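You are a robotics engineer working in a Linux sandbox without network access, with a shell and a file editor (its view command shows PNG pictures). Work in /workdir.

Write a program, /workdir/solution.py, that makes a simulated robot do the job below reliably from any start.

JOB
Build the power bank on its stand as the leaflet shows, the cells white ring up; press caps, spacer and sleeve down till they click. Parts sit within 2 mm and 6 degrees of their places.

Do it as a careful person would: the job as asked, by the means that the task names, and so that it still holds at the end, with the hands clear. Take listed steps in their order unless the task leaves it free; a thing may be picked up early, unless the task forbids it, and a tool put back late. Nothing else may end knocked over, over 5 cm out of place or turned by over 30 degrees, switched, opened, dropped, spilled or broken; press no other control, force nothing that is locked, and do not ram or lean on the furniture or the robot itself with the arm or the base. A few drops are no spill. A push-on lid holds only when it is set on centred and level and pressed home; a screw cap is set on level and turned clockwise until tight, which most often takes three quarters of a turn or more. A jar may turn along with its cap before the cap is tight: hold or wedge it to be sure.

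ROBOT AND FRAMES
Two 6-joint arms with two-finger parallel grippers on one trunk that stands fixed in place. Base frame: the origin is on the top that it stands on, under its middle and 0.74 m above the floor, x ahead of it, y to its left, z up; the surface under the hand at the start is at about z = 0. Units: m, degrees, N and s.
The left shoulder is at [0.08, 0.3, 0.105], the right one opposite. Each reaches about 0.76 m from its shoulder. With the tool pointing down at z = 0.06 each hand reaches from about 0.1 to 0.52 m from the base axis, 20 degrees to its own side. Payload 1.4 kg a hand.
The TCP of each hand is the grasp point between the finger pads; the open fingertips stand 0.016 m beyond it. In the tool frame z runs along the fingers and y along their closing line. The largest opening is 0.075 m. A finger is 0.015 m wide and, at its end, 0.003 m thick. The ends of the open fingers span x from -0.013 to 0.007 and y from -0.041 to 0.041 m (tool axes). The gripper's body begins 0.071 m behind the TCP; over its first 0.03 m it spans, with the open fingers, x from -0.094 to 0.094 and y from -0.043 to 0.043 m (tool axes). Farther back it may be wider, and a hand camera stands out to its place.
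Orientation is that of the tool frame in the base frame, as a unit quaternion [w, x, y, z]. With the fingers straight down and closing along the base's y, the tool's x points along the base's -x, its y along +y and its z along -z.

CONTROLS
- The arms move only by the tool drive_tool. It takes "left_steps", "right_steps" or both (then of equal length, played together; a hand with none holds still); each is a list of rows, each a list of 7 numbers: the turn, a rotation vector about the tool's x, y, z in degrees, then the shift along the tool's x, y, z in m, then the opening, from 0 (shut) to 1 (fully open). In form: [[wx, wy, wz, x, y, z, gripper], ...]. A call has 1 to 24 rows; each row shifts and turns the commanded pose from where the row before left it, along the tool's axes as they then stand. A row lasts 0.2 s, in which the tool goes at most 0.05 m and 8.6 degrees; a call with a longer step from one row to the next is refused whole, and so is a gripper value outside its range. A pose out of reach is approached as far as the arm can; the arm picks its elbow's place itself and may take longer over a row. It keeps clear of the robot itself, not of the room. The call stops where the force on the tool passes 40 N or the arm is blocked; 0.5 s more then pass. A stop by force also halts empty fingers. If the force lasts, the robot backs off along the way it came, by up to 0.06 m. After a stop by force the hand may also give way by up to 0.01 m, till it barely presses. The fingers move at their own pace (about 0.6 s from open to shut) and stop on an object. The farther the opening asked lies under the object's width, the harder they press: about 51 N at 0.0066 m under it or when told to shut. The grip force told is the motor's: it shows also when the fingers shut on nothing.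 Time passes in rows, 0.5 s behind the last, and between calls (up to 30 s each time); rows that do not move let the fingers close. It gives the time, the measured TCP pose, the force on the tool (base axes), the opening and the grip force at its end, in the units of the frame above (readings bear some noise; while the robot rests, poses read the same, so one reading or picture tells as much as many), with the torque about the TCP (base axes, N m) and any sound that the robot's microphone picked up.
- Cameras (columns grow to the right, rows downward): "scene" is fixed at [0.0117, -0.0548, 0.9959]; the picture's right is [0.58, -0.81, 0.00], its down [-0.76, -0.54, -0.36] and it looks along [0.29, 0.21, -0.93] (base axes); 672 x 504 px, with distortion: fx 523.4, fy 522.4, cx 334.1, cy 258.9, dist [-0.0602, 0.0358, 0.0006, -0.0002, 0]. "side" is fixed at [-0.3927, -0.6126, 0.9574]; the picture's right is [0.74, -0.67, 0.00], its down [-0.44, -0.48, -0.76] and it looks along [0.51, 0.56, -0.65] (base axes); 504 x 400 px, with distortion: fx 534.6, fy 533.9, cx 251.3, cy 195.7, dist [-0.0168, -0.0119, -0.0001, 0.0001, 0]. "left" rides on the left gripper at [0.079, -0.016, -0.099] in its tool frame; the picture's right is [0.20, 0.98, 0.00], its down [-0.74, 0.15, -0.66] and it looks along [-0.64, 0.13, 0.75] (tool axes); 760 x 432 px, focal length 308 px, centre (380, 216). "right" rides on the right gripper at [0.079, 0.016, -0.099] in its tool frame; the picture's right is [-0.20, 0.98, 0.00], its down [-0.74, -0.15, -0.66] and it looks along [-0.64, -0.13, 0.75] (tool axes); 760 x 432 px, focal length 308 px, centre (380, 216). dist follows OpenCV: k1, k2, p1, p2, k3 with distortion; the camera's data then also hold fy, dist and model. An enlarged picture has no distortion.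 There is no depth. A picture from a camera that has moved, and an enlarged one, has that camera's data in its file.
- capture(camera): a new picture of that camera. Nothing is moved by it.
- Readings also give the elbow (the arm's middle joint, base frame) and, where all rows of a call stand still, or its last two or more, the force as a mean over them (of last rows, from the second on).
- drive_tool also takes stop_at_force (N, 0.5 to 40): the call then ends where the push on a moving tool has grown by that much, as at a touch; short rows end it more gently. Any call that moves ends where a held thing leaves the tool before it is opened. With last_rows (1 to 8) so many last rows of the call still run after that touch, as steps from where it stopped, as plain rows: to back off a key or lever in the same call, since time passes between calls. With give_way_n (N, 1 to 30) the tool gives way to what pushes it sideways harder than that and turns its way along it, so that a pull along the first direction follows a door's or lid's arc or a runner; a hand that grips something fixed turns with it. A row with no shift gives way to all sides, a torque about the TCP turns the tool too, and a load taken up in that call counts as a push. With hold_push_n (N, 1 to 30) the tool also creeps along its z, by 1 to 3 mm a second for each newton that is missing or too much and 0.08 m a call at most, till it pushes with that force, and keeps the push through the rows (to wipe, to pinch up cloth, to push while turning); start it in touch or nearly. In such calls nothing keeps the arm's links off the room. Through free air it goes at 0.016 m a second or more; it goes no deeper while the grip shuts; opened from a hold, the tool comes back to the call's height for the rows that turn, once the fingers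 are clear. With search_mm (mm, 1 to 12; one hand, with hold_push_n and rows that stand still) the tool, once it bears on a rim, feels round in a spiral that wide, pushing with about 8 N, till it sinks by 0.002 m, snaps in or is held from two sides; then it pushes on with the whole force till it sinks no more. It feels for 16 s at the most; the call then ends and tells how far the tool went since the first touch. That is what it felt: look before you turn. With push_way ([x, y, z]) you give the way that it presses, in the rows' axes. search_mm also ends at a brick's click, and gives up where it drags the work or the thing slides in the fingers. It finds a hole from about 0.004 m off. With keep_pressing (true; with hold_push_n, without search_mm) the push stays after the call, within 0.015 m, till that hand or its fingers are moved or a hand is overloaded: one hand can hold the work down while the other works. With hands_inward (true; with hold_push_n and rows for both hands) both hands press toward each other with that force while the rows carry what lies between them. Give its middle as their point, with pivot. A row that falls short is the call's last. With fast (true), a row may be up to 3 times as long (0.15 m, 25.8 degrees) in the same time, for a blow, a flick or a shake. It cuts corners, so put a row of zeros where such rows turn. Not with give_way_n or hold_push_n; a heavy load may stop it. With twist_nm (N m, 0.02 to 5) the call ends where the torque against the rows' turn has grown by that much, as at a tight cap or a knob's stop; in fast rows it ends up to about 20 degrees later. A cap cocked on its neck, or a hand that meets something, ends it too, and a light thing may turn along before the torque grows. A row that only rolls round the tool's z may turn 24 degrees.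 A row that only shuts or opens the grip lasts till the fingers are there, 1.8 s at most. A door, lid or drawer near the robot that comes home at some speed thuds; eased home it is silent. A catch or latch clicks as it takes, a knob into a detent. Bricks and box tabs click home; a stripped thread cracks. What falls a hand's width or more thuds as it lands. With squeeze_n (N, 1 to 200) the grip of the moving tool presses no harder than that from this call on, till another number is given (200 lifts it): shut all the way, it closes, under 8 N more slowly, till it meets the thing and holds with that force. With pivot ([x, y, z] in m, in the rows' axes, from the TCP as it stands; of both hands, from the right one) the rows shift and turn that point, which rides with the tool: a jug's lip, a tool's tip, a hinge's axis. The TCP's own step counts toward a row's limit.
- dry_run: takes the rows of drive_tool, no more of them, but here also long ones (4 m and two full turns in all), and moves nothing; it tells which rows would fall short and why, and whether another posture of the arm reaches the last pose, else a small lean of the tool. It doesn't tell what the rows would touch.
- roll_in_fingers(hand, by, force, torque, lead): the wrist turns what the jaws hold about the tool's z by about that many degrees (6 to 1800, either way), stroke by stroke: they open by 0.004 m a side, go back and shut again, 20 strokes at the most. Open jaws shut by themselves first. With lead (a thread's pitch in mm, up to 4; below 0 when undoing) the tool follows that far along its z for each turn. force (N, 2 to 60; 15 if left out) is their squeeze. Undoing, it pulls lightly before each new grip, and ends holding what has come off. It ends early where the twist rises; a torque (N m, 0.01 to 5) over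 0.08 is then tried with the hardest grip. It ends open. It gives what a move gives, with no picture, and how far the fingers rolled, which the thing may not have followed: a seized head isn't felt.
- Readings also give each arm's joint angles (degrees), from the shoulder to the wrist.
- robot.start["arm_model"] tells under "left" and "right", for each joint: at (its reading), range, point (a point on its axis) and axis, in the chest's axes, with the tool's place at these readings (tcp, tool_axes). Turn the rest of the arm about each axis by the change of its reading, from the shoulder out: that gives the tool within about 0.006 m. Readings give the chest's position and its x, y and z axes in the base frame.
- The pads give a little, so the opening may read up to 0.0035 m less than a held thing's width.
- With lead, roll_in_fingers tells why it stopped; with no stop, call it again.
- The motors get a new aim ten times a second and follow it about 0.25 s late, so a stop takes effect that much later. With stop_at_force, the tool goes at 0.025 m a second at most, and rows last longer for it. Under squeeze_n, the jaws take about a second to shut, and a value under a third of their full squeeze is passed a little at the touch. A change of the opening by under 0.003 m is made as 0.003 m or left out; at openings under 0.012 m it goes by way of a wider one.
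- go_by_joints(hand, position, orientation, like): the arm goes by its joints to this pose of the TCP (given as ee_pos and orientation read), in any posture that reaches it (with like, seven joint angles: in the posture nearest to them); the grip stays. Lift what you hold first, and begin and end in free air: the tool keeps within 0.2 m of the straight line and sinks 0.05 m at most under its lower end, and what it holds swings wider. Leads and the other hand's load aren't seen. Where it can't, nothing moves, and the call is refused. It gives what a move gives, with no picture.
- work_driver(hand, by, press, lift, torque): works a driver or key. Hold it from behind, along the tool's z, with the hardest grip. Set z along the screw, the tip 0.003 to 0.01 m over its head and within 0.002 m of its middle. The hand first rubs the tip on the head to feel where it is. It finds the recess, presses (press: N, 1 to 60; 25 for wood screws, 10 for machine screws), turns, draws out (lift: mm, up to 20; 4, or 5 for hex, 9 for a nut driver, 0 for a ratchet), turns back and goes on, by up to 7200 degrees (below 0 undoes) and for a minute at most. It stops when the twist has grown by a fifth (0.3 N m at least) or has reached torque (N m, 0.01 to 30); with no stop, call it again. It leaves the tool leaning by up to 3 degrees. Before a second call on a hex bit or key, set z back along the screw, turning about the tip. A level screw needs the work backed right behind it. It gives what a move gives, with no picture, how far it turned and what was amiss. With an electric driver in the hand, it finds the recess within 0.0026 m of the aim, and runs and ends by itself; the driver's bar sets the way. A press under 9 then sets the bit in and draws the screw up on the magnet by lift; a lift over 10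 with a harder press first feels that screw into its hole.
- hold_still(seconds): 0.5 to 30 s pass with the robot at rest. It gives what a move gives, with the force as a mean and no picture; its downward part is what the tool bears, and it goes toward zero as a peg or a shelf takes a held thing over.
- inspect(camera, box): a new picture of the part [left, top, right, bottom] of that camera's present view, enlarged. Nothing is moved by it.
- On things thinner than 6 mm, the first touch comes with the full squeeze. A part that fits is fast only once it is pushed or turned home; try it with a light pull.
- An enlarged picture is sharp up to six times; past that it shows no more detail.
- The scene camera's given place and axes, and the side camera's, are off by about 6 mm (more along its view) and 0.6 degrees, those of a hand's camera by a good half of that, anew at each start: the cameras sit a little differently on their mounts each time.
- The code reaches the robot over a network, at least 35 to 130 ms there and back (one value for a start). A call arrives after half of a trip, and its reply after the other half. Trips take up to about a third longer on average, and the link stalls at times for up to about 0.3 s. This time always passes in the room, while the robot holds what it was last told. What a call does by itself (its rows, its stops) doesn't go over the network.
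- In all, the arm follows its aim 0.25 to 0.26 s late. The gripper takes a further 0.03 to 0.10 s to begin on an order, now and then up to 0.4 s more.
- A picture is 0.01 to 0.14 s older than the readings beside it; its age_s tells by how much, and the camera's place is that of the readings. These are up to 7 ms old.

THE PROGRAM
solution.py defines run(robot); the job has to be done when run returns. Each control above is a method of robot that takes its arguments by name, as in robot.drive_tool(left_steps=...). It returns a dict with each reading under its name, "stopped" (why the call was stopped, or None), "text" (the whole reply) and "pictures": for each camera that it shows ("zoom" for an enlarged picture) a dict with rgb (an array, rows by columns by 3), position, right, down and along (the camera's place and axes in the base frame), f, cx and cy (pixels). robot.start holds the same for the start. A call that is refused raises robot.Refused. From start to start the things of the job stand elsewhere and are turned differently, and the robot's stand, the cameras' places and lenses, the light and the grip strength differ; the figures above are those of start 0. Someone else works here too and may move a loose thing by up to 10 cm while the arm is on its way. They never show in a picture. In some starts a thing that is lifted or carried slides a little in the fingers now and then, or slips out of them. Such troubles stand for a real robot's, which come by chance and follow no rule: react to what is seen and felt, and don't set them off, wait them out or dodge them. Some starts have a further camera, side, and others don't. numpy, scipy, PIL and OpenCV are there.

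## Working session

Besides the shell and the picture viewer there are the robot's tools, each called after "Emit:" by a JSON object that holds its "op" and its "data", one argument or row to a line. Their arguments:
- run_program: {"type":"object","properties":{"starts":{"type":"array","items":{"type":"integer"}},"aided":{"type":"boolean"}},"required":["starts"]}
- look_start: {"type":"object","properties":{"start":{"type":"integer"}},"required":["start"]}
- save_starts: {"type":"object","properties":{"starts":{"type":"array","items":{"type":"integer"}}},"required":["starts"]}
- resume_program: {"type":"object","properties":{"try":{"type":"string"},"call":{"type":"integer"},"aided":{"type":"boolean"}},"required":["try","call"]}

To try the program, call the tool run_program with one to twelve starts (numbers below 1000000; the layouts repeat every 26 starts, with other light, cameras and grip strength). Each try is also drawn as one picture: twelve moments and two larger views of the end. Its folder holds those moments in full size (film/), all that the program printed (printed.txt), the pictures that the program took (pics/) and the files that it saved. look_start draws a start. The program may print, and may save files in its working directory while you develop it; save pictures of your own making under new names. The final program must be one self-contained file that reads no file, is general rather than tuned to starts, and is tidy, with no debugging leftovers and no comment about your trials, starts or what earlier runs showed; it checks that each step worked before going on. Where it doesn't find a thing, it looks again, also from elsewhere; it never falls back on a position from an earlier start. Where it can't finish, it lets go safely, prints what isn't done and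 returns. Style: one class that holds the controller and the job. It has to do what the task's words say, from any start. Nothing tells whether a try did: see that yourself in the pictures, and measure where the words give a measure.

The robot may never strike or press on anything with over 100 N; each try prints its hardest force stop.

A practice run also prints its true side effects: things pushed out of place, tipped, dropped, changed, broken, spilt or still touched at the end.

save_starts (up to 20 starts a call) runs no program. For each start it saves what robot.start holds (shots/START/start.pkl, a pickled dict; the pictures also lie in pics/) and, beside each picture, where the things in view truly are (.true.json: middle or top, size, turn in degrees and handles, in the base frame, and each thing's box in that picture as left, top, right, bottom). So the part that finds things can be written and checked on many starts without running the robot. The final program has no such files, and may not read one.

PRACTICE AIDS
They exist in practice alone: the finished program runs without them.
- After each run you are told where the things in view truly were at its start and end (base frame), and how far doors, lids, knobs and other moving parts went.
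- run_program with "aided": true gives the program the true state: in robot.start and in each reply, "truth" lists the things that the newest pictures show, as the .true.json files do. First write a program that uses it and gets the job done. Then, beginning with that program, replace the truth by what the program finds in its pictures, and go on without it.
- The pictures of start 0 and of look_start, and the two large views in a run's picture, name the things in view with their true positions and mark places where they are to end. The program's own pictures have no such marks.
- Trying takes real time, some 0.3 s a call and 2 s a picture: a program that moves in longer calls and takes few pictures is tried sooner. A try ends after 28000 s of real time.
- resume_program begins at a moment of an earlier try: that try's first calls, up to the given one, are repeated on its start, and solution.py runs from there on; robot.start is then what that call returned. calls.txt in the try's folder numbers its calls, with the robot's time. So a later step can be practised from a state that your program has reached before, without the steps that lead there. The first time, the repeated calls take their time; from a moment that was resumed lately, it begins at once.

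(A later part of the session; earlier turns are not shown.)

```bash
cd /workdir; sed -n 361,700p src/g_class.py
```

```text
            yield hand

    def identify(self, thing, poses, views):
        """Gives the thing the pose that explains the most edges in the views: one of the given ones, either way
        up, or a rest on the table at their place. In doubt it rests, and upright."""
        def suppose(X, tilt):
            A = adjoint(shift(*thing.shape.middle) @ frame(X[:3, :3].T))
            self.restart(thing, None, X, A @ spread(4, 4, 4, tilt, tilt, 5) @ A.T)

        def rated(X, tilt):
            suppose(X, tilt)
            option = Record(pose=X, tilt=tilt, fitted=X, match=0, least=1, score=0)
            for view in views:
                if fit := self.measure(view, thing, STILL):
                    option.score += fit.count * max(2 * fit.match - 1, 0) * (1.2 if X[2, 2] > 0.7 else 1) * (1.1 if tilt == 1 else 1)
                    option.least = min(option.least, fit.match)
                    if (match := fit.match * min(fit.share / 0.6, 1)) > option.match:
                        option.match, option.fitted = match, self.pose(view.camera) @ fit.pose
            return option

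        twins = thing.part.twins
        options = [rated(X @ twin, 6) for X in poses for twin in twins] + [rated(X, 1) for X in laid(thing.part, poses[0])]
        for option in sorted(options, key=lambda option: option.score)[-2:]:
            options += [rated(option.fitted @ twin, 3) for twin in twins]
        self.note('identify', thing, ' '.join('%d%s:%d/%d' % (tilt_of(o.pose) / DEG, 'r' * (o.tilt == 1), o.score, o.match * 100) for o in options))
        best = max(options, key=lambda option: option.score)
        suppose(best.pose, best.tilt)
        if best.match < 0.7 or best.least < 0.55 or not any([self.observe(view, thing) for view in views]):
            return False
        if thing.kind == 'cell':
            self.read_ends(views, thing)
        X = self.pose(thing)
        lowest = apply(X, thing.shape.corners)[:, 2].min()
        if lowest < 3 * MM:
            self.update(X[2:3, :3] @ self.rates(thing)[:3], np.eye(1) / (0.5 * MM) ** 2, [-lowest / (0.5 * MM) ** 2])
        return True

    def leads(self, thing, views):
        """Rough poses of the missing thing: first the least tried, and of those the ones near its last place."""
        def best(region):
            return [X for X, merit in likely_poses(sights, thing.shape, thing.part.rests, region, 0.05)[:3] if merit > 0.06]

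        def tries(X, places):
            return sum(np.linalg.norm((apply(X, thing.shape.middle) - place)[:2]) < 0.03 for place in places)

        sights, everywhere = self.sights(views, thing), np.c_[BENCH, [0, 0.03 + self.stack_height()]]
        poses, before = best(everywhere), len(thing.tried)
        if thing.last is not None:
            near = np.clip(thing.last + [[-0.13, -0.13, -1], [0.13, 0.13, 0.02]], *everywhere)
            poses = (best(near) or [shift(*thing.last[:2])]) + poses
        for X in sorted(poses, key=lambda X: tries(X, thing.tried)):
            middle = apply(X, thing.shape.middle)
            fresh = tries(X, thing.tried) < 3 and not tries(X, thing.tried[before:])
            if fresh and room_distance(self.room(), middle[None] + 0.04 * EZ) > 0:
                self.note('rough', thing, middle)
                yield X
                thing.tried.append(middle)

    def examine(self, thing, X, views):
        """Looks from close by whether the thing lies near the pose X."""
        shape, wide, close = thing.shape, [], []
        self.restart(thing, None, X, STILL)
        region = np.c_[apply(X, shape.middle)[:2] + [[-0.08], [0.08]], [0, 0.03 + self.stack_height()]]
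        for hand in self.close_views(thing):
            wide.append(self.kept(self.photograph(hand.camera)))
            for other in self.found('stand', 'holder'):
                if other is not thing:
                    self.observe(wide[-1], other, 0.8)
            poses = likely_poses(self.sights(wide + views, thing), shape, thing.part.rests, region, 0.004)[:3]
            if poses[0][1] > 0.03:
                self.restart(thing, None, poses[0][0], STILL)
            close.append(self.kept(self.photograph(hand.camera, [thing])))
        self.note('closeup', thing, wide, close, views, [X for X, _ in poses])
        return self.identify(thing, [X for X, _ in poses], close)

    def track_down(self, thing, views):
        """Finds a thing that may lie anyhow: roughly by its colour, then by its edges."""
        for X in self.leads(thing, views):
            try:
                if self.examine(thing, X, views):
                    thing.last = None
                    return
            except Trouble as trouble:
                print(f'{thing.kind}: {trouble}')
                self.let_go()
            thing.pose = None

    def in_place(self, thing, overview):
        """Whether a fitted part still sits in its seat, as far as the overview or else a look from close by shows."""
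        if self.observe(overview, thing, 0.8):
            return True
        for hand in self.close_views(thing):
            self.observe(self.photograph(hand.camera), self.stand)
            fit = self.measure(self.photograph(hand.camera, [thing]), thing, STILL)
            if fit is None or fit.match > 0.6 or fit.share < 0.3:
                return True
        return False

    def stack_height(self):
        return max(t.seat[2, 3] + t.shape.high[2] for t in self.built())

    # ------------------------------------------------------------ moving

    def joints(self, name):
        angles = np.array(self.reading[name + '_joint angles'])[[0, 1, 3, 4, 5, 6]]
        return (angles - [0, 0, 90, 0, 90, 0]) * SIGNS[name] * DEG

    def width(self, hand):
        return self.reading[hand.name + '_width']

    def take_reading(self, reading):
        """A joint that has turned has a new play, and its offset has changed a little."""
        self.reading = reading
        self.clicks += reading['text'].count('snap')
        for hand in self.hands:
            read = self.joints(hand.name)
            travel, hand.read = np.abs(read - hand.read), read
            stays = np.exp(-travel / (0.6 * DEG))
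            keep = np.ones(len(self.cov))
            keep[hand.slot] = np.r_[np.ones(6), stays]
            self.cov *= np.outer(keep, keep)
            hand.error[1] *= stays
            drift = DRIFT ** 2 * (travel + 0.5 * travel[1:4].sum())
            self.loosen(hand, np.diag(np.r_[drift, PLAY ** 2 * (1 - stays ** 2)]))

    def anchor(self, hand):
        """Makes the present pose the commanded one, from which all rows are counted."""
        aim = hand.read
        X = forward(hand.base, aim)
        self.take_reading(self.robot.go_by_joints(hand=hand.name, position=X[:3, 3].tolist(),
                                                  orientation=np.roll(Rotation.from_matrix(X[:3, :3]).as_quat(), 1).tolist(),
                                                  like=list(self.reading[hand.name + '_joint angles'])))
        hand.aim, hand.anchored = aim, True

    def send(self, hand, aims, **options):
        """Leads the arm's command through the given joint angles. Close to the robot's body it asks first."""
        path = [hand.aim]
        for goal in aims:
            count = next(n for n in itertools.count(2) if np.all(strides(hand.base, np.linspace(path[-1], goal, n)) <= 1.05))
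            path += list(np.linspace(path[-1], goal, count)[1:])
        for first in range(0, len(path) - 1, 24):
            stretch = np.array(path[first:first + 25])
            rows = {hand.name + '_steps': [[*(d[3:] / DEG).tolist(), *d[:3].tolist(), hand.opening / OPEN]
                                           for d in steps(hand.base, stretch)]}
            if hand.anchored and body_room(hand, stretch).min() < 0.015 and 'fall short' in self.robot.dry_run(**rows)['text']:
                self.caution += 0.004
                raise Trouble(f'the {hand.name} arm would meet the robot')
            self.take_reading(self.robot.drive_tool(**rows, **options))
            if self.reading['stopped'] or 'out of reach' in self.reading['text']:
                hand.aim, hand.anchored = hand.read, False
                if 'left the tool' in self.reading['text'] and hand.held:
                    self.lose(hand)
                raise Trouble(f'the {hand.name} arm was stopped: {self.reading["stopped"] or "out of reach"}')
            hand.aim = stretch[-1]

    def follow(self, hand, goals, scatter=2.0, **options):
        """Leads each joint through the goals, ahead of them by the angle that its friction takes. What is
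        missed at the end corrects the tracked command and the friction, unless scatter is None (in touch)."""
        goals = np.array(goals)
        still = np.abs(goals - hand.read).max(0) < 0.06 * DEG
        aims, at, side, run, total = [], hand.read, np.zeros(6), np.zeros(6), 0
        for goal in goals:
            way = np.where(still | (np.abs(goal - at) < 1e-6), side, np.sign(goal - at))
            run, total = np.abs(goal - at) + run * (way == side), total + np.abs(goal - at).max()
            at, side = goal, way
            aims.append(np.clip(goal + hand.sag + hand.friction * side, *LIMITS))
        trail = np.array([hand.aim] + aims)
        try:
            self.send(hand, aims, **options)
            if scatter and strides(hand.base, [hand.read, goals[-1]]).max() > 0.8:
                raise Trouble(f'the {hand.name} arm is blocked')
        except Trouble:
            if 'left the tool' not in self.reading['text']:
                self.send(hand, trail[max(np.abs(trail - hand.read).sum(1).argmin() - 1, 0)::-1])
            raise
        hand.lag_cov += np.diag([0.2 * DEG, 0.12 * DEG]) ** 2 * total
        if scatter:
            rates = np.c_[np.ones(6), side] * (run > 0.8 * DEG)[:, None]
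            PH = np.einsum('jab,jb->ja', hand.lag_cov, rates)
            gain = PH / (np.sum(PH * rates, 1) + (scatter * SCATTER) ** 2)[:, None]
            change = gain * np.clip(goals[-1] - hand.read, -2 * DEG, 2 * DEG)[:, None]
            hand.lag_cov -= gain[:, :, None] * PH[:, None]
            hand.sag = np.clip(hand.sag + change[:, 0], -3.5 * DEG, 3.5 * DEG)
            hand.friction = np.clip(hand.friction + change[:, 1], 0.3 * FRICTION, 2 * FRICTION)

    def move(self, hand, stops, pace=1.0, **options):
        """Turns the joints to each stop in turn, easing in and out."""
        goals = [hand.read]
        for stop in stops:
            count = int(strides(hand.base, np.linspace(goals[-1], stop, 5)).sum(0).max() * 1.6 / pace) + 2
            goals += list(goals[-1] + np.outer(eased(count), stop - goals[-1]))
        self.follow(hand, goals[1:], **options)

    def glide(self, hand, X, speed=0.03, **options):
        """Takes the tool along a straight line to the pose X."""
        start = self.pose(hand)
        d = offset(start, X)
        count = int(max(np.linalg.norm(d[:3]), 0.15 * np.linalg.norm(d[3:])) / speed / 0.2) + 3
        self.follow(hand, [self.posture(hand, nudge(start, t * d)) for t in eased(count)], **options)

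    def approach(self, hand, goal):
        """Brings the joints that are off the goal to it, slowly and always from the same side."""
        back = BACK * (np.abs(goal - hand.read) > 1e-9)
        start = np.maximum(goal - back, LIMITS[0])
        self.follow(hand, [*(hand.read + np.outer(eased(3 + int(np.abs(start - hand.read).max() / (3 * DEG))), start - hand.read)),
                           *(goal + np.outer(np.linspace(1, 0, 10) ** 2, start - goal))], 1.0)

    def lower(self, hand, X, within):
        """Takes the tool straight down to the pose X, and mends its height with the shoulder."""
        self.glide(hand, X, 0.02)
        for _ in range(7):
            miss = offset(X, self.pose(hand))
            self.note('lowered', miss)
            high = self.pose(hand)[2, 3] - X[2, 3]
            if abs(miss[0]) > 3.5 * MM or abs(miss[1]) > 2.5 * MM:
                self.glide(hand, frame(p=0.008 * upward(X)) @ X)
                self.glide(hand, X, 0.01)
            elif abs(high) > within:
                self.approach(hand, hand.read + SHOULDER_ONLY * high / self.reach(hand))
            else:
                return

    def reach(self, hand):
        """The shoulder's lever."""
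        return np.linalg.norm(self.pose(hand)[:2, 3] - hand.base[:2]) - SHOULDER[0]

    def give(self, hand):
        """How far the command has to lie under what the tool bears on for a push of a few newtons."""
        return np.clip(0.07 * self.reach(hand) ** 2, 0.004, 0.012)

    def grip(self, hand, opening, **options):
        hand.opening = float(np.clip(opening, 0, OPEN))
        self.send(hand, [hand.aim], **options)

    def posture(self, hand, X):
        """The joint readings that bring the tool to the pose X, or as near to it as they can. Where a joint
        is at its limit, the place of the fingertips counts for more than their direction."""
        inward = unit((hand.base - X[:3, 3]) * [1, 1, 0] - EZ * max(X[2, 3] - 0.2, 0))
        while np.isnan(q := inverse(hand.base, X)).any():
            X = frame(p=0.01 * inward) @ X
            if not inward @ (hand.base - X[:3, 3]) > 0:
                raise Trouble('a pose is out of reach')
        error, weights = hand.error.sum(0), np.diag([1, 1, 1, 0.03, 0.03, 0.03]) @ adjoint(shift(z=-TIP))
        low, high = np.maximum(LIMITS[0] + DEG + error, np.minimum(q, STRETCHED)), LIMITS[1] - DEG + error
        for _ in range(0 if np.all(q == q.clip(low, high)) else 4):
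            q = q.clip(low, high)
            A = weights @ jacobian(hand.base, q) * ((q > low) & (q < high))
            q = q + np.linalg.solve(A.T @ A + 1e-4 * np.eye(6), A.T @ weights @ offset(forward(hand.base, q), X))
        return q.clip(low, high) - error

    def stance(self, hand, bearing, radius=0.2, lean=3):
        """The folded arm, its hand over everything on the table."""
        return inverse(hand.base, flat(*hand.base, bearing) @ shift(radius, 0, 0.165) @ turn(EY, -lean * DEG) @ DOWN)

    def room(self):
        if self.field is None:
            self.field = distance_field(self.heights)
        return self.field

    def clearance(self, hand, q, near=(), width=None):
        """The room that the arm has to spare in each posture. The fingers may touch the near things. With
        a width, it is that of the empty hand, so wide open, when the other arm is out of the way."""
        q, carried = np.nan_to_num(q), hand_balls(hand, width or max(hand.opening, self.width(hand)))
        if hand.held and not width:
            carried = np.vstack([carried, load_balls(hand.held.pose, hand.held.shape)])
        centres, radii, spare = arm_balls(hand.base, q + hand.error.sum(0), carried)
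        gaps = np.minimum(room_distance(self.room(), centres) + 0.005, centres[..., 2] + 0.01 * (radii < 0.004))
        for X, radius, height in FIXTURES:
            own = (np.arange(len(radii)) >= len(carried)) & np.allclose(X[:3, 3], hand.base)
            gaps = np.minimum(gaps, prism_distance(X, (radius, radius), height, centres) - np.minimum(radii, 0.015) + own)
        for thing in self.found():
            if all(thing is not h.held for h in self.hands):
                exempt = (radii < 0.015) * any(thing is t for t in near)
                gaps = np.minimum(gaps, self.distance(thing, centres) + exempt)
        if not width:
            mate = self.mate(hand)
            for centre, radius, _ in zip(*arm_balls(mate.base, mate.read + mate.error.sum(0), ROUGH_HAND)):
                gaps = np.minimum(gaps, np.linalg.norm(centres - centre, axis=-1) - radius - 0.02)
        return np.minimum((gaps - radii - spare).min(-1), body_room(hand, q + hand.sag) - self.caution)

    def mate(self, hand):
        return self.hands[hand is self.hands[0]]

    def route(self, hand, goal):
        """Stops on a clear way to the goal: lifted and drawn in as far as the things on the way demand."""
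        def lifted(q):
            X = forward(hand.base, q + hand.error.sum(0))
            inward = unit((hand.base - X[:3, 3]) * [1, 1, 0])
            room = max(np.linalg.norm(X[:2, 3] - hand.base[:2]) - 0.2, -0.1)
            return [q] + [self.posture(hand, frame(p=EZ * up + inward * min(back, room)) @ X)
                          for up in (0.03, 0.06, 0.1, 0.15, 0.2) for back in (0, 0.06, 0.14, 0.3) if back < 2 * up]

        ends = np.array([hand.read, goal])
        tips, slim = forward(hand.base, ends)[:, :3, 3], np.minimum(self.clearance(hand, ends), 0.02)

        def spare(a, b):
            q = np.linspace(a, b, int(np.abs(b - a).max() / (4 * DEG)) + 3)
            away = np.linalg.norm(forward(hand.base, q)[:, None, :3, 3] - tips, axis=2)
            wanted = np.minimum(slim - 0.003 + 0.12 * away, 0.022).min(1)
            return min((self.clearance(hand, q) - wanted).min(), 0)

        def length(a, b):
            return np.abs((b - a) * [2, 3, 2, 1, 1, 0.7]).max() + 0.1 * (a is not b)

        starts, finishes = ([(q, spare(end, q) if k else 0) for k, q in enumerate(lifted(end))] for end in ends)
        ways = sorted(itertools.product(starts, finishes), key=lambda w: (
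            length(starts[0][0], w[0][0]) + length(w[0][0], w[1][0]) + length(w[1][0], finishes[0][0])))
        best, stops = -np.inf, None
        for (a, room_a), (b, room_b) in ways:
            if min(room_a, room_b) > best and (room := min(room_a, room_b, spare(a, b))) > best:
                best, stops = room, [a, b, goal]
            if best == 0:
                break
        self.note('route', hand, best, stops)
        return [q for q, before in zip(stops, [hand.read] + stops) if np.abs(q - before).max() > 1e-9], best

    def travel(self, hand, goal):
        if not hand.anchored and self.clearance(hand, hand.read) > 0.008:
            self.anchor(hand)
        stops, room = self.route(hand, goal)
        if room < -0.015:
            raise Trouble(f'the {hand.name} arm has no clear way')
        if stops:
            self.move(hand, stops, 0.3 if room < -0.004 else 0.8 if hand.held else 1.0)

    def park(self, hand, outward=60):
        """Folds the arm and swings it outward by so many degrees, or as near to that as there is room."""
        stances = np.array([self.stance(hand, np.sign(hand.base[1]) * a * DEG) for a in np.linspace(outward, 0, 5)])
        best = stances[np.minimum(self.clearance(hand, stances, width=OPEN), 0.03).argmax()]
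        if np.abs(best - hand.read).max() > 3 * DEG:
            self.travel(hand, best)
```

```bash
cd /workdir; cat src/h_plan.py; cat src/e_room.py
```

```text
    # ------------------------------------------------------------ choosing grips

    def joint_costs(self, hand, X, rise):
        """How near to its limits the arm comes as it takes the tool to the poses X, straight down from so much higher."""
        q = np.array([inverse(hand.base, shift(z=z) @ X) for z in {0, rise}]) - hand.error.sum(0)
        room, elbow = slack(q).min(0), np.nan_to_num(q[..., 2]).min(0)
        costs = 50 * (room < 2.5 * DEG) + excess(9 * DEG - room, 4 * DEG) + excess(-35 * DEG - elbow, 10 * DEG)
        costs += excess(-np.sign(hand.base[1]) * np.nan_to_num(q[0, ..., 0]) - 92 * DEG, 7 * DEG)
        for Y in (Y for name, Y in self.failures if name == hand.name):
            costs += 6 * np.exp(-np.sum(((X - Y) / [0.3, 0.3, 0.3, 0.03]) ** 2, (-1, -2)))
        return costs

    def strain(self, X, rise):
        """For each hand, how awkward it is to work at the poses X."""
        lowest = (X[..., 2, :3] @ HAND_CORNERS.T).min(-1) + X[..., 2, 3]
        shared = (np.arccos(np.clip(-X[..., 2, 2], -1, 1)) / (22 * DEG)) ** 2 + excess(0.012 - lowest, 0.002)
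        radii = [np.linalg.norm(X[..., :2, 3] - hand.base[:2], axis=-1) for hand in self.hands]
        return np.array([shared + self.joint_costs(hand, X, rise) + excess(0.17 - radius, 0.04) + excess(radius - 0.33, 0.12)
                         for hand, radius in zip(self.hands, radii)])

    def crowding(self, X, rise, costs, near, widths):
        """The costs of the tool poses X, raised for the lack of room round the hand when it is so wide open."""
        limit = min(150, costs.min() + 50)
        for hand, cost in zip(self.hands, costs):
            usable = cost < limit
            for width in np.unique(np.broadcast_to(widths, cost.shape)[usable]):
                these = usable & (widths == width)
                q = np.stack([inverse(hand.base, shift(z=z) @ X[these]) for z in {0, rise}]) - hand.error.sum(0)
                room = self.clearance(hand, q, near, width).min(0)
                cost[these] += excess(0.004 - room, 0.004) + excess(-room, 0.002)
            cost[~usable] += 300
        return costs

    def seat_costs(self, thing):
        """The free seats, both ways round, and their costs by hand and grip. A row fills toward the camera."""
        part = thing.part
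        filled = np.array([t.seat[0, 3] for t in self.built(part.kind)])
        free = np.array([seat for seat in part.seats if seat[0, 3] not in filled])
        seats = (free[:, None] @ FLIPS).reshape(-1, 4, 4)
        X = self.pose(self.stand) @ seats[:, None] @ part.grips[part.fitting]
        costs = np.full((2, len(seats), len(part.grips)), np.inf)
        costs[..., part.fitting] = self.crowding(X, part.lead, self.strain(X, part.lead + 0.012),
                                                 self.built() + [thing], part.widths[part.fitting])
        for k, seat in enumerate(seats):
            ahead = -seat[0, 0] * (filled - seat[0, 3]) > 0
            behind = -seat[0, 0] * (free[:, 0, 3] - seat[0, 3]) < 0
            costs[:, k] += (3 * ahead.any() + behind.sum()) * (part.kind == 'cell')
        return seats, costs

    def table_room(self, thing, places):
        """How much bare table the thing has round it at each of the poses."""
        outline = placed(places, load_balls(np.eye(4), thing.shape))
        outline[..., 2] = 0.005
        bare = distance_transform_edt(~binary_opening(self.cards, np.ones((3, 3)))) * GRID
        room = np.minimum(room_distance(self.room(), outline), room_distance(bare[..., None], outline))
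        for X, radius, _ in FIXTURES:
            room = np.minimum(room, prism_distance(X, (radius, radius), 1, outline) - 0.04)
        for other in self.found():
            if other is not thing:
                margin = 0.01 * (other.shape.high[2] > 0.05 or other is self.stand)
                room = np.minimum(room, self.distance(other, outline) - margin)
        return room.min(1)

    def free_spots(self, thing, rests):
        """Poses for the thing on the bare table, the place that each belongs to, and a cost for tightness and detour."""
        points = FEET[::5, ::5].reshape(-1, 3)
        points = points[(points[:, 0] > 0.1) & (points[:, 0] < 0.44) & (np.abs(points[:, 1] - 0.12) < 0.45)]
        places = np.array([shift(*point) @ rest for point in points for rest in rests])
        room = self.table_room(thing, places)
        poses = [(k, places[k] @ T) for k in np.flatnonzero(room > 0.012) for T in symmetries(thing.kind, places[k])]
        if not poses:
            raise Trouble(f'there is no room to set the {thing.kind} down')
        owners = np.array([k for k, _ in poses], int)
        detour = sum(np.linalg.norm(places[:, :2, 3] - self.pose(end)[:2, 3], axis=1) for end in (thing, self.stand))
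        return np.array([X for _, X in poses]), owners, excess(0.04 - room[owners], 0.012) + 4 * detour[owners]

    def pinching(self, thing, X):
        """For each grip, the cost of fingertips that would close on something under the thing."""
        tips = X[..., :3, 3] + X[..., :3, 2] * TIP + np.multiply.outer([-0.5, 0.5], X[..., :3, 1] * thing.part.widths[:, None])
        depth = -np.min([self.distance(other, tips) for other in self.found() if other is not thing], (0, 1))
        return np.minimum(excess(depth, 0.5 * MM), 20)

    def pick_costs(self, thing, poses, skews):
        """How awkward it is to pick the thing up, by hand, pose of the thing, skew of the fingers and grip."""
        part, top = thing.part, apply(self.pose(thing), thing.shape.corners)[:, 2].max()
        X = poses[:, None, None] @ part.grips @ SKEWS[:skews, None]
        costs = self.strain(X, 0.025) + part.costs + SKEW_COSTS[:skews, None] + self.pinching(thing, X)
        costs += excess(-MM - tip_height(X, part.widths), MM) + excess(tip_height(X, -part.widths) + 3 * MM - top, 0.5 * MM)
        return self.crowding(X, 0.025, costs, [thing] + self.built() * (thing.parent is self.stand), part.widths + 0.012)

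    def plan(self, thing, reluctance=0):
        """How to pick a thing up, all that follows counted in: hand, turn of its axes, grip, the skew of the
        fingers, and the seat if it can go straight there. The reluctance is an extra cost of any detour."""
        part, turns = thing.part, symmetries(thing.kind, self.pose(thing))
        seats, sets = self.seat_costs(thing)
        direct = sets.min(1)
        for skews in (1, 1 if thing.kind == 'cell' else len(SKEWS)):
            picks = self.pick_costs(thing, self.pose(thing) @ turns, skews)
            straight = picks[:, :, 0] + direct[:, None]
            if straight.min() < 9:
                break
        onward = np.full_like(direct, PASSING + direct.min())
        if straight.min() > 9:
            upright = part.upright
            relays = self.relays(thing, part.grips[upright], picks.min((1, 2))[:, upright], direct[:, upright])[1]
            onward[:, upright] = np.minimum(onward[:, upright], relays.min(1))
        total = picks + onward[:, None, None] + reluctance
        total[:, :, 0] = np.minimum(total[:, :, 0], straight)
        h, t, s, k = np.unravel_index(total.argmin(), total.shape)
        return Record(thing=thing, hand=self.hands[h], turn=turns[t], grip=part.grips[k], width=part.widths[k],
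                      skew=SKEWS[s], cost=total.min(), effort=picks[h, t, s, k],
                      seat=seats[sets[h, :, k].argmin()] if straight.min() == total.min() else None)

    def way_out(self, thing):
        """How to drag a thing under the fingertips to where it is easier to grip: the cost, that grip
        counted in, the hand, its pose on the thing, and the shift."""
        X = self.pose(thing)
        corners, turns = apply(X, thing.shape.corners), symmetries(thing.kind, X)
        if corners[:, 2].min() > 3 * MM or corners[:, 2].max() > 0.03:
            return np.inf, None, None, None
        touches = frame(p=corners[corners[:, 2] > corners[:, 2].max() - 2 * MM].mean(0)) @ TOUCHES
        starts = self.crowding(touches, 0.03, self.strain(touches, 0.03), [thing], 2 * MM)
        chosen = np.argsort(starts.min(0))[:40]
        ends = PULLS[:, None] @ touches[chosen]
        costs = starts[:, None, chosen] + self.crowding(ends, 0.03, self.strain(ends, 0.03), [thing], 2 * MM)
        picks = self.pick_costs(thing, (PULLS[:, None] @ X @ turns).reshape(-1, 4, 4), 1)
        way = np.array([frame(p=share * pull[:3, 3]) @ X for pull in PULLS for share in (0, 0.4, 0.7, 1)])
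        room = self.table_room(thing, way).reshape(len(PULLS), -1)
        costs += (picks.reshape(2, len(PULLS), -1).min((0, 2))
                  + excess(np.minimum(room[:, 0], 0.008) - room.min(1), 2 * MM) + excess(0.02 - room[:, -1], 0.01))[:, None]
        h, p, k = np.unravel_index(costs.argmin(), costs.shape)
        return costs.min(), self.hands[h], inv(X) @ touches[chosen[k]], PULLS[p]

    def relays(self, thing, grips, picks, direct):
        """Spots at which the thing may change hands or grips, up to twice, and the cost from there on by hand
        and grip. The room round the hand is only worked out for the places that would be chosen."""
        rests = [turn(EZ, a * DEG) for a in range(0, 1 if thing.kind == 'cell' else 180, 30)]
        if self.pose(thing)[2, 2] < 0.7 and thing.kind in ('cell', 'dust cap'):
            rests += [turn(EZ, a * DEG) @ thing.part.rests[1] for a in range(0, 360, 30)]
        spots, owners, tight = self.free_spots(thing, rests)
        X = spots[:, None] @ grips
        costs, checked = self.strain(X, 0.025), set()
        for _ in range(25):
            onward = direct
            for _ in range(2):
                resting = np.full(owners.max() + 1, np.inf)
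                np.minimum.at(resting, owners, (costs + onward[:, None]).min((0, 2)))
                relays = costs + (resting[owners] + tight + 6)[:, None]
                onward = np.minimum(direct, relays.min(1))
            place = owners[(relays + picks[:, None]).min((0, 2)).argmin()]
            if place in checked:
                break
            checked.add(place)
            here = owners == place
            costs[:, here] = self.crowding(X[here], 0.025, costs[:, here], [thing], thing.part.widths.max() + 0.014)
        return spots, relays

    def resting_spot(self, hand):
        """Where to stand the held thing so that it can be fetched again, and the cost of that detour."""
        thing, upright, h = hand.held, hand.held.part.upright, int(hand is self.hands[1])
        grips = np.vstack([thing.part.grips[upright], [inv(thing.pose)]])
        picks, direct = np.full((2, 2, len(grips)), np.inf)
        picks[h, -1], direct[:, :-1] = 0, self.seat_costs(thing)[1].min(1)[:, upright]
        spots, relays = self.relays(thing, grips, picks, direct)
        return spots[relays[h, :, -1].argmin()], relays[h, :, -1].min() - direct.min()

    def meeting(self, giver):
        """The giver's pose in the air at which the other hand can take the held thing from above, and that hand's grip and width."""
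        thing, part, taker = giver.held, giver.held.part, self.mate(giver)
        turns = symmetries(thing.kind, np.eye(4))
        grips = (turns[:, None] @ part.grips[part.fitting] @ shift(z=0.1 * thing.shape.high[0])).reshape(-1, 4, 4)
        widths = np.tile(part.widths[part.fitting], len(turns))
        theirs, costs = hand_balls(giver, self.width(giver)), []
        for grip, width in zip(grips, widths):
            ours = np.vstack([hand_balls(taker, width + wider) for wider in (0, 0.012, 0.024)])
            apart = np.linalg.norm(placed(thing.pose @ grip, ours)[:, None] - theirs[:, :3], axis=-1)
            gap = (apart - ours[:, 3:].sum(1)[:, None] - theirs[:, 3:].sum(1)).min()
            costs.append(excess(0.008 - gap, 0.003) + excess(np.arccos(np.clip(-grip[2, 2], -1, 1)), 15 * DEG))
        chosen = np.argsort(costs)[:40]
        X = MEETINGS[:, None] @ thing.pose @ grips[chosen]
        costs = np.take(costs, chosen) + self.joint_costs(giver, MEETINGS, 0)[:, None] + np.maximum(
            self.joint_costs(taker, X, 0), self.joint_costs(taker, X @ shift(z=-0.07), 0))
        best = np.unravel_index(np.argsort(costs, None)[:200], costs.shape)
        for hand, poses in ((giver, MEETINGS[best[0]]), (taker, X[best])):
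            q = inverse(hand.base, poses) - hand.error.sum(0)
            costs[best] += excess(0.03 - self.clearance(hand, q, width=OPEN), 0.01) + np.sum(np.nan_to_num(q) ** 2, 1)
        m, k = (index[costs[best].argmin()] for index in best)
        self.note('meeting', MEETINGS[m][:3, 3], costs[m, k] / 1000, grips[chosen[k]][:3, 3])
        if costs[m, k] > 60:
            raise Trouble(f'the {thing.kind} cannot change hands')
        return MEETINGS[m], grips[chosen[k]], widths[chosen[k]]

    def hook_costs(self, sleeve, X):
        """By hand, dip and pinch, the cost of hooking the top end of the sleeve as it lies at pose X."""
        costs = np.maximum(self.strain(X @ BEFORE, 0.03), self.strain(X @ TIPPED, 0.02)) + HOOK_COSTS
        for poses in (X @ BEFORE, X @ HOOKED):
            costs = self.crowding(poses, 0.02, costs, [sleeve], 0.034)
        return costs

    def turning_spot(self, hand, pinch):
        """Where and with which dip to lay down the sleeve, pinched at its foot, so that its top can be hooked."""
        sleeve, h = hand.held, int(hand is self.hands[1])
        spots, _, tight = self.free_spots(sleeve, [turn(EZ, a * DEG) @ sleeve.part.rests[1] for a in range(0, 360, 30)])
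        here = self.strain(spots[:, None] @ ENDS[1] @ HOOKED[:, pinch], 0.06)[h] + HOOK_COSTS[:, pinch]
        there = self.strain(spots[:, None] @ HOOKED[1], 0.06) + HOOK_COSTS[1]
        options = []
        for k in np.argsort(here.min(1) + there.min((0, 2)) + tight)[:16]:
            costs = self.hook_costs(sleeve, spots[k] @ ENDS[1])[h, :, pinch]
            options.append((costs.min() + self.hook_costs(sleeve, spots[k]).min() + tight[k], k, costs.argmin()))
        cost, k, dip = min(options)
        self.note('turning', spots[k][:3, 3], cost / 1000)
        return spots[k], dip



# ---------------------------------------------------------------- the room

GRID = 6 * MM
LEVELS = np.arange(0, 0.34, 0.01)
COLUMNS = np.stack(np.meshgrid(*(np.arange(a, b, GRID) for a, b in BENCH.T), indexing='ij'), -1)
FEET = np.dstack([COLUMNS, np.zeros(COLUMNS.shape[:2])])
FIXTURES = [(shift(), 0.05, 0.03), (shift(), 0.025, 1.0)] + [(frame(p=base), 0.04, 0.15) for base in BASES.values()]
BASE_BOX, UPPER_ARM_RADIUS, POLE_CONE = np.array([0.041, 0.116, 0.057]), 0.053, (0.068, 0.36)
ARM_BALLS = np.array([(0.45, 0.55, 0, 0, 0, 0.04), (0, 1, 0, 0, 0, 0.05), (0, 0.75, 0.25, 0, 0, 0.04), (0, 0.5, 0.5, 0, 0, 0.04),
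                      (0, 0.25, 0.75, 0, 0, 0.04), (0, 0, 1, 0, 0, 0.045), (0, 0, 0, 0, 1, 0.048)])
ROUGH_HAND = np.array([(0, 0, -10, 45, 0), (-15, 0, -60, 55, 0), (-65, 0, -60, 55, 0), (65, 0, -95, 35, 0),
                       (-44, 0, -125, 35, 0), (-44, 0, -185, 42, 0)]) * MM
HAND_CORNERS = np.array([(x, y, z) for x, w, z in ((97, 25, -88), (-95, 45, -45), (7, 45, -55), (-80, 20, -200))
                         for y in (-w, w)]) * MM


def free_heights(view, eye, ground):
    """For each column of the bench, the lowest level through which the view sees bare ground."""
    to_camera = inv(eye)
    feet = apply(to_camera, FEET).astype(np.float32)
    heights = np.full(COLUMNS.shape[:2], np.inf)
    for z in LEVELS[LEVELS < eye[2, 3] - 0.03][::-1]:
        heights[lookup(view, ground, feet + (z * to_camera[:3, 2]).astype(np.float32))] = z
    return heights


def distance_field(heights):
    """Distances to whatever stands on the bench. What no view looks through is taken to lean back
    like the leaflets; a row in which no table shows is a wall."""
    heights = heights.copy()
    x, y = COLUMNS[..., 0], COLUMNS[..., 1]
    bare = heights == 0
    far_edge = np.where(bare, x, -np.inf).max(0)
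    behind = np.maximum(x - np.maximum(grey_opening(far_edge, 25), 0.42), 0)
    heights = np.minimum(heights, np.maximum(0.03 + 2.2 * behind, np.where(x < 0.4, 0.06, 0.13 * (x < far_edge))))
    heights[(x < 0) | (np.min([np.hypot(*(COLUMNS - X[:2, 3]).T).T for X, _, _ in FIXTURES], 0) < 0.1)] = 0
    heights[y > y[:, bare.sum(0) > 10].max() - GRID] = np.inf
    across = np.stack([cv2.distanceTransform((heights <= z).astype(np.uint8), cv2.DIST_L2, 5) for z in LEVELS], -1)
    across = np.minimum(across, 100) * GRID
    return np.stack([np.hypot(across, np.maximum(z - LEVELS - 0.005, 0)).min(-1) for z in LEVELS], -1) - np.maximum(
        heights[..., None].clip(0, 1) - LEVELS, 0) / 3


def room_distance(field, points):
    where = np.concatenate([(points[..., :2] - BENCH[0]) / GRID, points[..., 2:] / LEVELS[1]], -1)
    return map_coordinates(field, np.moveaxis(where, -1, 0), order=1, mode='nearest')


def prism_distance(X, half, height, points):
    """Signed distance of points from an upright prism with round ends that stands at pose X."""
    p = apply(inv(X), points)
    radius = min(half[1], 0.013) if half[0] > half[1] else half[1]
    a, b = np.abs(p[..., 0]) - half[0] + radius, np.abs(p[..., 1]) - half[1] + radius
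    side = np.hypot(np.maximum(a, 0), np.maximum(b, 0)) + np.minimum(np.maximum(a, b), 0) - radius
    up = np.abs(p[..., 2] - height / 2) - height / 2
    return np.hypot(np.maximum(side, 0), np.maximum(up, 0)) + np.minimum(np.maximum(side, up), 0)


def hand_balls(hand, width):
    """Balls (x, y, z, radius, room to spare) that cover the gripper and the way of its closing fingers, in the tool's axes."""
    finger = np.array([(x, y, z, r, spare) for xs, y, z, r, spare in (
        ((-3, 4), 1.4, 14.5, 1.5, 0), ((-11, -3, 5), 2, 6, 2, 0), ((-18, -7, 4), 3, -3, 3, 0),
        ((-29, -14, 1), 6, -16, 6, 1), ((-45, -24, -3), 11, -32, 11, 3), ((-80, -45, -8), 14, -50, 14, 4)) for x in xs]) * MM
    body = [(x, y, -64, 18, 5) for x in (-77, -44, -11) for y in (-27, 0, 27)]
    body += [(-29, 0, -16, 6, 1), (-45, 0, -32, 11, 3), (-80, 0, -50, 14, 4),
             (79, -16 * np.sign(hand.base[1]), -99, 20, 5), (50, 0, -90, 16, 5), (20, 0, -85, 16, 5),
             (-44, 0, -100, 30, 6), (-44, 0, -135, 30, 6), (-44, 0, -166, 36, 8), (-44, 0, -200, 36, 8)]
    finger[:, 1] += width / 2
    return np.vstack([finger, finger * [1, -1, 1, 1, 1], np.array(body) * MM])


def placed(X, balls):
    """The centres of the balls for arrays of tool poses."""
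    return balls[:, :3] @ np.swapaxes(X[..., :3, :3], -1, -2) + X[..., None, :3, 3]


def body_room(hand, q):
    """How far the commanded postures keep the open hand from where the robot stops it for its own body's sake."""
    balls = hand_balls(hand, OPEN)
    X, joints = chain(hand.base, q)
    p, shoulder, arm = placed(X, balls), joints[..., :1, :], joints[..., 1:2, :] - joints[..., :1, :]
    along = np.clip(np.sum((p - shoulder) * arm, -1, keepdims=True) / UPPER_ARM ** 2, 0, 1)
    gaps = [np.linalg.norm(p - shoulder - along * arm, axis=-1) - UPPER_ARM_RADIUS,
            np.hypot(p[..., 0], p[..., 1]) - POLE_CONE[0] + POLE_CONE[1] * p[..., 2]]
    for base in BASES.values():
        over = np.abs(p - base) - BASE_BOX
        gaps.append(np.linalg.norm(np.maximum(over, 0), axis=-1) + np.minimum(over.max(-1), 0))
    return (np.min(gaps, 0) - balls[:, 3]).min(-1)


def load_balls(X, shape):
    """Balls on the surface of a held thing."""
    counts = np.ceil((shape.high - shape.low) / 0.028).astype(int) + 1
    r = 2 * MM
    points = list(itertools.product(*(np.linspace(a + r, b - r, n) for a, b, n in zip(shape.low, shape.high, counts))))
    return np.c_[apply(X, points), np.full(len(points), r), np.zeros(len(points))]


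def arm_balls(base, q, carried):
    """Centres, radii and wanted spare room of the balls that the tool carries and of those on the arm."""
    X, joints = chain(base, q)
    return (np.concatenate([placed(X, carried), ARM_BALLS[:, :5] @ joints], -2), np.r_[carried[:, 3], ARM_BALLS[:, 5]],
            np.r_[carried[:, 4], np.full(len(ARM_BALLS), 0.01)])
```

```bash
cd /workdir; sed -n 1,290p src/i_handle.py
```

```text
    # ------------------------------------------------------------ handling

    def look(self, hand, things, zoom=True):
        view = self.photograph(hand.camera, things if zoom else ())
        return [self.observe(view, thing) for thing in things]

    def feel(self, view, thing, least, *slips):
        """Observes a held thing that may have slid in the fingers, by so many times the usual slip."""
        return self.observe(view, thing, least, [finger_spread(thing.pose, SLIP * k ** 2) for k in slips])

    def regard(self, hand, X, asides):
        """Takes the held thing to the pose X, or so far aside of it, and looks how it sits in the fingers."""
        thing = hand.held
        postures = [self.posture(hand, shift(z=abs(aside) / 4) @ X @ shift(y=aside) @ inv(thing.pose)) for aside in asides]
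        for q in sorted(postures, key=lambda q: excess(0.012 - self.clearance(hand, q), 0.004) + np.abs(q - hand.read).sum()):
            self.travel(hand, q)
            if self.feel(self.photograph(hand.camera, [thing]), thing, 0.68, 0.4, 1.5):
                return
            if self.feel(self.photograph(hand.camera), thing, 0.75, 2.5):
                return
        raise Trouble(f'the {thing.kind} sits badly in the fingers')

    def watch(self, hand):
        """Looks at the held thing close to its place, where the dark foot cap is lost in its own shadow."""
        thing, guides = hand.held, self.guides(hand.held)
        view = self.photograph(hand.camera, [thing] + guides[:1])
        if thing.kind != 'foot cap':
            self.feel(view, thing, 0.7, 0.05, 1)
        return [self.observe(view, guide) for guide in guides]

    def lose(self, hand):
        thing, hand.held = hand.held, None
        self.miss(thing)

    def unsure(self, thing, across, up, tilt, spin):
        """Widens the estimate of a thing at rest: mm and degrees in the base's axes."""
        X = self.pose(thing)
        self.loosen(thing, level_spread(X, across, across, up, tilt, tilt, 0.01 if thing.kind == 'cell' and X[2, 2] > 0.7 else spin))

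    def rise(self, hand, height):
        X = self.pose(hand)
        self.glide(hand, frame(p=height * (EZ if hand.held else upward(X))) @ X, 0.04)

    def hover(self, hand, thing, grip, height):
        """Takes the hand to a height over its grip, and makes sure that the thing is still there."""
        self.attempt = (hand.name, X := self.pose(thing) @ grip)
        self.park(self.mate(hand))
        heights = height + min(2 * self.doubt(hand, thing), 0.03), height
        q = np.array([self.posture(hand, frame(p=way * h) @ X) for h in heights for way in (upward(X), EZ)])
        self.travel(hand, q[np.minimum(self.clearance(hand, q), 0.004).argmax()])
        if self.doubt(hand, hand.camera) > 0.003:
            self.study_fingers(hand)
        self.unsure(thing, 3, 0.3, 0.2, 3)
        self.confirm(self.photograph(hand.camera), thing)

    def confirm(self, view, thing):
        if not self.observe(view, thing, 0.6, (STILL, level_spread(self.pose(thing), 8, 8, 5, 0.5, 0.5, 3))):
            self.miss(thing)
            thing.tried.append(thing.last)
            raise Trouble(f'the {thing.kind} is not where it was')

    def centre(self, hand, thing, above, within):
        """Brings the open fingers to a pose over the thing, evenly on both sides of it."""
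        self.move(hand, [self.posture(hand, above())], 0.3)
        if not self.look(hand, [thing])[0] and thing is not self.mate(hand).held:
            self.confirm(self.photograph(hand.camera, [thing]), thing)
        for _ in range(3):
            if abs(offset(above(), self.pose(hand))[1]) < within:
                break
            self.approach(hand, self.posture(hand, above()))

    def close_on(self, hand, thing, width, leeway=0.0):
        """Shuts the fingers, and tells whether they have met the thing where it is that wide."""
        self.grip(hand, 0, squeeze_n=thing.part.squeeze)
        self.note('width', thing, self.width(hand))
        hand.bite = self.width(hand)
        return -4 * MM < hand.bite - width < 2 * MM + leeway

    def pick(self, leg):
        hand, thing, entry = leg.hand, leg.thing, leg.grip @ leg.skew
        self.relabel(thing, leg.turn)

        def over(height):
            X = self.pose(thing) @ entry
            return frame(p=height * upward(X)) @ X

        askew = np.abs(rotvec(leg.skew[:3, :3]))
        width = leg.width + askew @ [0.01, 0, 0.02]
        depth = depth_of(self.pose(thing), thing.shape, entry) + askew[0] * width / 2
        q = np.array([self.posture(hand, over(height)) for height in (0, 0.015, 0.03)])
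        near = [thing] + self.built() * (thing.parent is self.stand)
        hand.opening = max(width + np.array([0.03, 0.024, 0.019, 0.014]),
                           key=lambda w: min(self.clearance(hand, q, near, w).min(), 0.005) + (0.05 - askew[0]) * w)
        self.hover(hand, thing, entry, min(depth, 0.04) + 0.03)
        self.centre(hand, thing, lambda: over(depth + 0.012), 0.2 * (hand.opening - width))
        grounded = max(1.5 * MM - tip_height(over(0), hand.opening), 0)
        self.lower(hand, over(grounded), (0.7 if thing.part.thin else 2.5) * MM)
        if grounded > 0.5 * MM:
            self.glide(hand, shift(z=-0.003) @ over(0), 0.012, scatter=None)
        if not self.close_on(hand, thing, leg.width, width - leg.width):
            self.grip(hand, max(self.width(hand), width) + 0.012)
            self.rise(hand, depth + 0.02)
            if thing.strayed:
                self.miss(thing)
            raise Trouble(f'the {thing.kind} was not gripped well')
        halfway = offset(leg.grip, entry) / 2
        X = inv(nudge(leg.grip, halfway + offset(entry, self.relative(thing, hand)[0]) * [1, 0, 1, 0, 1, 0]))
        seated = thing.parent is self.stand
        thing.home = None if seated or thing.strayed or askew.any() else self.pose(thing)
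        self.take(hand, thing, X, spread(1, 0.3, 1, 1, 1.5, 0.5) + np.diag(np.r_[0.005 * askew[[0, 0, 0]], askew / 2] ** 2))
        self.rise(hand, 0.025 + seated * thing.part.lead)

    def drag(self, hand, thing, touch, pull):
        """Presses the closed fingertips lightly on a thing, and pulls it over the table."""
        hand.opening = 0.0
        self.hover(hand, thing, touch, 0.035)
        self.centre(hand, thing, lambda: shift(z=0.015) @ self.pose(thing) @ touch, 0.002)
        X = self.pose(thing) @ touch
        self.lower(hand, shift(z=0.002) @ X, 0.01)
        pressed = shift(z=-self.give(hand)) @ X
        self.glide(hand, pressed, 0.012, scatter=None)
        self.follow(hand, [self.posture(hand, frame(p=share * pull[:3, 3]) @ pressed) for share in eased(24)], None)
        moved = (self.pose(hand) - X)[:2, 3]
        self.note('dragged', offset(pull @ X, self.pose(hand)), self.push(hand) / 1000)
        self.rise(hand, 0.035)
        self.grip(hand, 0.045)
        thing.strayed = True
        self.settle(hand, thing, shift(*moved) @ self.pose(thing), 10)

    def take(self, hand, thing, X, cov):
        self.restart(thing, hand, X, finger_spread(X, cov))
        hand.held, thing.tried = thing, []

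    def hand_over(self, giver):
        """Turns the held thing over by passing it to the other hand, and gives that hand."""
        thing, taker = giver.held, self.mate(giver)
        X, grip, width = self.meeting(giver)
        self.attempt = (giver.name, X)
        self.travel(giver, self.posture(giver, X))
        self.feel(self.photograph(giver.camera, [thing]), thing, 0.68, 0.4, 1.5)
        taker.opening = width + 0.024

        def before(distance):
            return self.pose(thing) @ grip @ shift(z=-distance)

        self.travel(taker, self.posture(taker, before(0.07)))
        for hand in self.hands:
            self.loosen(hand, np.diag(np.r_[OFFSETS / 4, np.zeros(6)] ** 2))
        self.look(taker, [thing], zoom=False)
        self.centre(taker, thing, lambda: before(0.025), 0.002)
        self.glide(taker, before(0), 0.015)
        self.look(taker, [thing])
        for _ in range(4):
            miss = offset(before(0), self.pose(taker))
            self.note('met', miss)
            if np.all(np.abs(miss[:3]) < np.array([3, 3, 1.2]) * MM):
                break
            self.approach(taker, self.posture(taker, before(0)))
        X = inv(nudge(grip, offset(before(0), self.pose(taker)) * [1, 0, 1, 0, 1, 0]))
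        if not self.close_on(taker, thing, width):
            self.grip(taker, width + 0.024)
            self.glide(taker, before(0.07))
            self.park(taker)
            raise Trouble(f'the {thing.kind} was not taken over')
        giver.held, thing.home = None, None
        self.take(taker, thing, X, spread(1.5, 0.5, 1.5, 2, 2, 2))
        self.grip(giver, self.width(giver) + 0.016)
        self.glide(giver, self.pose(giver) @ shift(z=-0.07), 0.04)
        self.park(giver)
        return taker

    def set_aside(self, hand):
        """Stands the held thing on the table, from where it can be fetched with a better grip."""
        self.feel(self.photograph(hand.camera), hand.held, 0.68, 0.4, 1.5)
        spot, cost = self.resting_spot(hand)
        if cost > PASSING and hand.held.kind != 'sleeve':
            hand = self.hand_over(hand)
            spot, _ = self.resting_spot(hand)
        self.park(self.mate(hand))
        self.put_down(hand, spot)

    def release(self, hand, parent, gap):
        """Opens the fingers and draws them up till they are clear of the thing."""
        thing, hand.held = hand.held, None
        depth = depth_of(self.pose(thing), thing.shape, inv(thing.pose))
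        self.attach(thing, parent)
        self.grip(hand, self.width(hand) + gap)
        self.rise(hand, depth + 0.02)
        return thing

    def put_down(self, hand, spot):
        thing = hand.held
        self.attempt = (hand.name, spot @ inv(thing.pose))
        self.travel(hand, self.posture(hand, shift(z=0.025) @ spot @ inv(thing.pose)))
        self.feel(self.photograph(hand.camera, [thing]), thing, 0.68, 0.4, 1.5)
        self.glide(hand, shift(z=0.008) @ spot @ inv(thing.pose))
        self.glide(hand, shift(z=-0.005) @ spot @ inv(thing.pose), 0.012, scatter=None)
        X = self.pose(thing)
        self.release(hand, None, 0.012)
        self.settle(hand, thing, shift(*(X - spot)[:2, 3]) @ spot)

    def settle(self, hand, thing, X, doubt=5):
        """Looks where a thing that was let go at the pose X has come to rest, within some mm and degrees of it."""
        self.restart(thing, None, X, STILL)
        self.unsure(thing, doubt, 0.4, 0.3, doubt - 2)
        if not self.look(hand, [thing], zoom=False)[0]:
            self.miss(thing)
            raise Trouble(f'the {thing.kind} is not where it was set down')

    def relabel(self, thing, T):
        """Gives the thing other axes in which it has the same shape."""
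        self.redefine(thing, thing.parent, thing.pose @ T, adjoint(inv(T)) @ np.eye(len(self.cov))[thing.slot])

    # ------------------------------------------------------------ the lying sleeve

    def hook(self, hand, sleeve, end, dip, pinch):
        """Tips up that end of the lying sleeve with one finger, and pinches its wall."""
        hand.opening = BITE * np.tan(DIPS[dip]) + 0.012
        self.hover(hand, sleeve, end @ BEFORE[dip, pinch], 0.03)
        self.centre(hand, sleeve, lambda: self.pose(sleeve) @ end @ BEFORE[dip, pinch], 0.002)
        X = self.pose(sleeve) @ end
        self.glide(hand, X @ HOOKED[dip, pinch], 0.015)
        self.note('hooked', offset(X @ HOOKED[dip, pinch], self.pose(hand)))
        self.follow(hand, [self.posture(hand, X @ hooking(DIPS[dip], share) @ PINCHES[pinch]) for share in eased(16)], None)
        self.grip(hand, 0, squeeze_n=sleeve.part.squeeze)
        self.note('width', sleeve, self.width(hand))
        self.restart(sleeve, hand, inv(end @ RIM @ PINCHES[pinch]), spread(2, 0.5, 3, 2, 3, 1))
        hand.held, hand.bite, sleeve.home = sleeve, 0.0, None
        self.rise(hand, 0.02)
        if not self.feel(self.photograph(hand.camera), sleeve, 0.6, 0, 1):
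            self.grip(hand, hand.opening + 0.03)
            self.lose(hand)
            raise Trouble('the sleeve was not caught')

    def lay_down(self, hand, spot, end, dip, pinch):
        """Sets the far edge of the pinched sleeve on the table and lowers it about that edge."""
        sleeve, X = hand.held, spot @ end
        self.travel(hand, self.posture(hand, shift(z=0.02) @ X @ TIPPED[dip, pinch]))
        self.glide(hand, shift(z=-0.002) @ X @ TIPPED[dip, pinch], 0.02, scatter=None)
        hand.held = None
        self.restart(sleeve, None, spot, STILL)
        self.grip(hand, BITE * np.tan(DIPS[dip]) + 0.012)
        self.follow(hand, [self.posture(hand, X @ hooking(DIPS[dip], share) @ PINCHES[pinch]) for share in 1 - eased(16)], None)
        self.glide(hand, X @ BEFORE[dip, pinch])
        self.rise(hand, 0.03)
        self.settle(hand, sleeve, spot)

    def stand_up(self, sleeve, reluctance):
        """Sets the lying sleeve upright. Where its top end is hard to get at, it is first laid down the other way round."""
        for hand in self.hands:
            self.park(hand)
        self.read_label(self.photograph(self.scene, [sleeve]), sleeve)
        costs = np.array([self.hook_costs(sleeve, self.pose(sleeve) @ end) + extra for end, extra in zip(ENDS, (0, 12 + reluctance))])
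        other_end, h, dip, pinch = np.unravel_index(costs.argmin(), costs.shape)
        self.note('HOOK', other_end, h, dip, pinch, costs.min() / 1000, costs[1 - other_end].min() / 1000)
        hand = self.hands[h]
        self.hook(hand, sleeve, ENDS[other_end], dip, pinch)
        if other_end:
            spot, dip = self.turning_spot(hand, pinch)
            self.lay_down(hand, spot, ENDS[1], dip, pinch)
        else:
            self.set_aside(hand)

    # ------------------------------------------------------------ fitting

    def guides(self, thing):
        """The built parts that show the thing's place: of the cells, the two that are nearest to it."""
        cells = sorted(self.built('cell'), key=lambda t: np.linalg.norm(self.relative(t, thing)[0][:2, 3]))
        return [t for kind in thing.part.guides for t in (cells[:2] if kind == 'cell' else self.built(kind)) if t is not thing]

    def place_of(self, thing, seat, height=0.0):
        """The thing's pose at a height over its seat, going by where the part that takes it really sits."""
        base = self.built(thing.part.guides[0])[0]
        origin, stand = self.pose(base) @ inv(base.seat), self.pose(self.stand)
        axes = stand @ turn(EZ, yaw_of(inv(stand) @ origin)) @ seat
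        return frame(axes[:3, :3], apply(origin, seat[:3, 3] + EZ * thing.part.lead)) @ shift(z=height - thing.part.lead)

    def misfit(self, thing, seat):
        """How far the thing is off its seat: sideways at its worse end, in height, and in tilt."""
        miss = offset(self.place_of(thing, seat), self.pose(thing))
        self.note('misfit', thing, miss)
        return sideways(miss, thing.shape), miss[2], np.linalg.norm(miss[3:5])

    def crossing(self, hand, entry, q):
        """The posture, and the held thing's miss, when the shoulder alone lowers it from q to its entry."""
        q = q.copy()
        for _ in range(3):
            X = forward(hand.base, np.array([q, q + [0, 1e-4, 0, 0, 0, 0]]) + hand.error.sum(0))
            z = (inv(entry) @ X @ hand.held.pose)[:, 2, 3]
            q[1] -= z[0] * 1e-4 / (z[1] - z[0])
```

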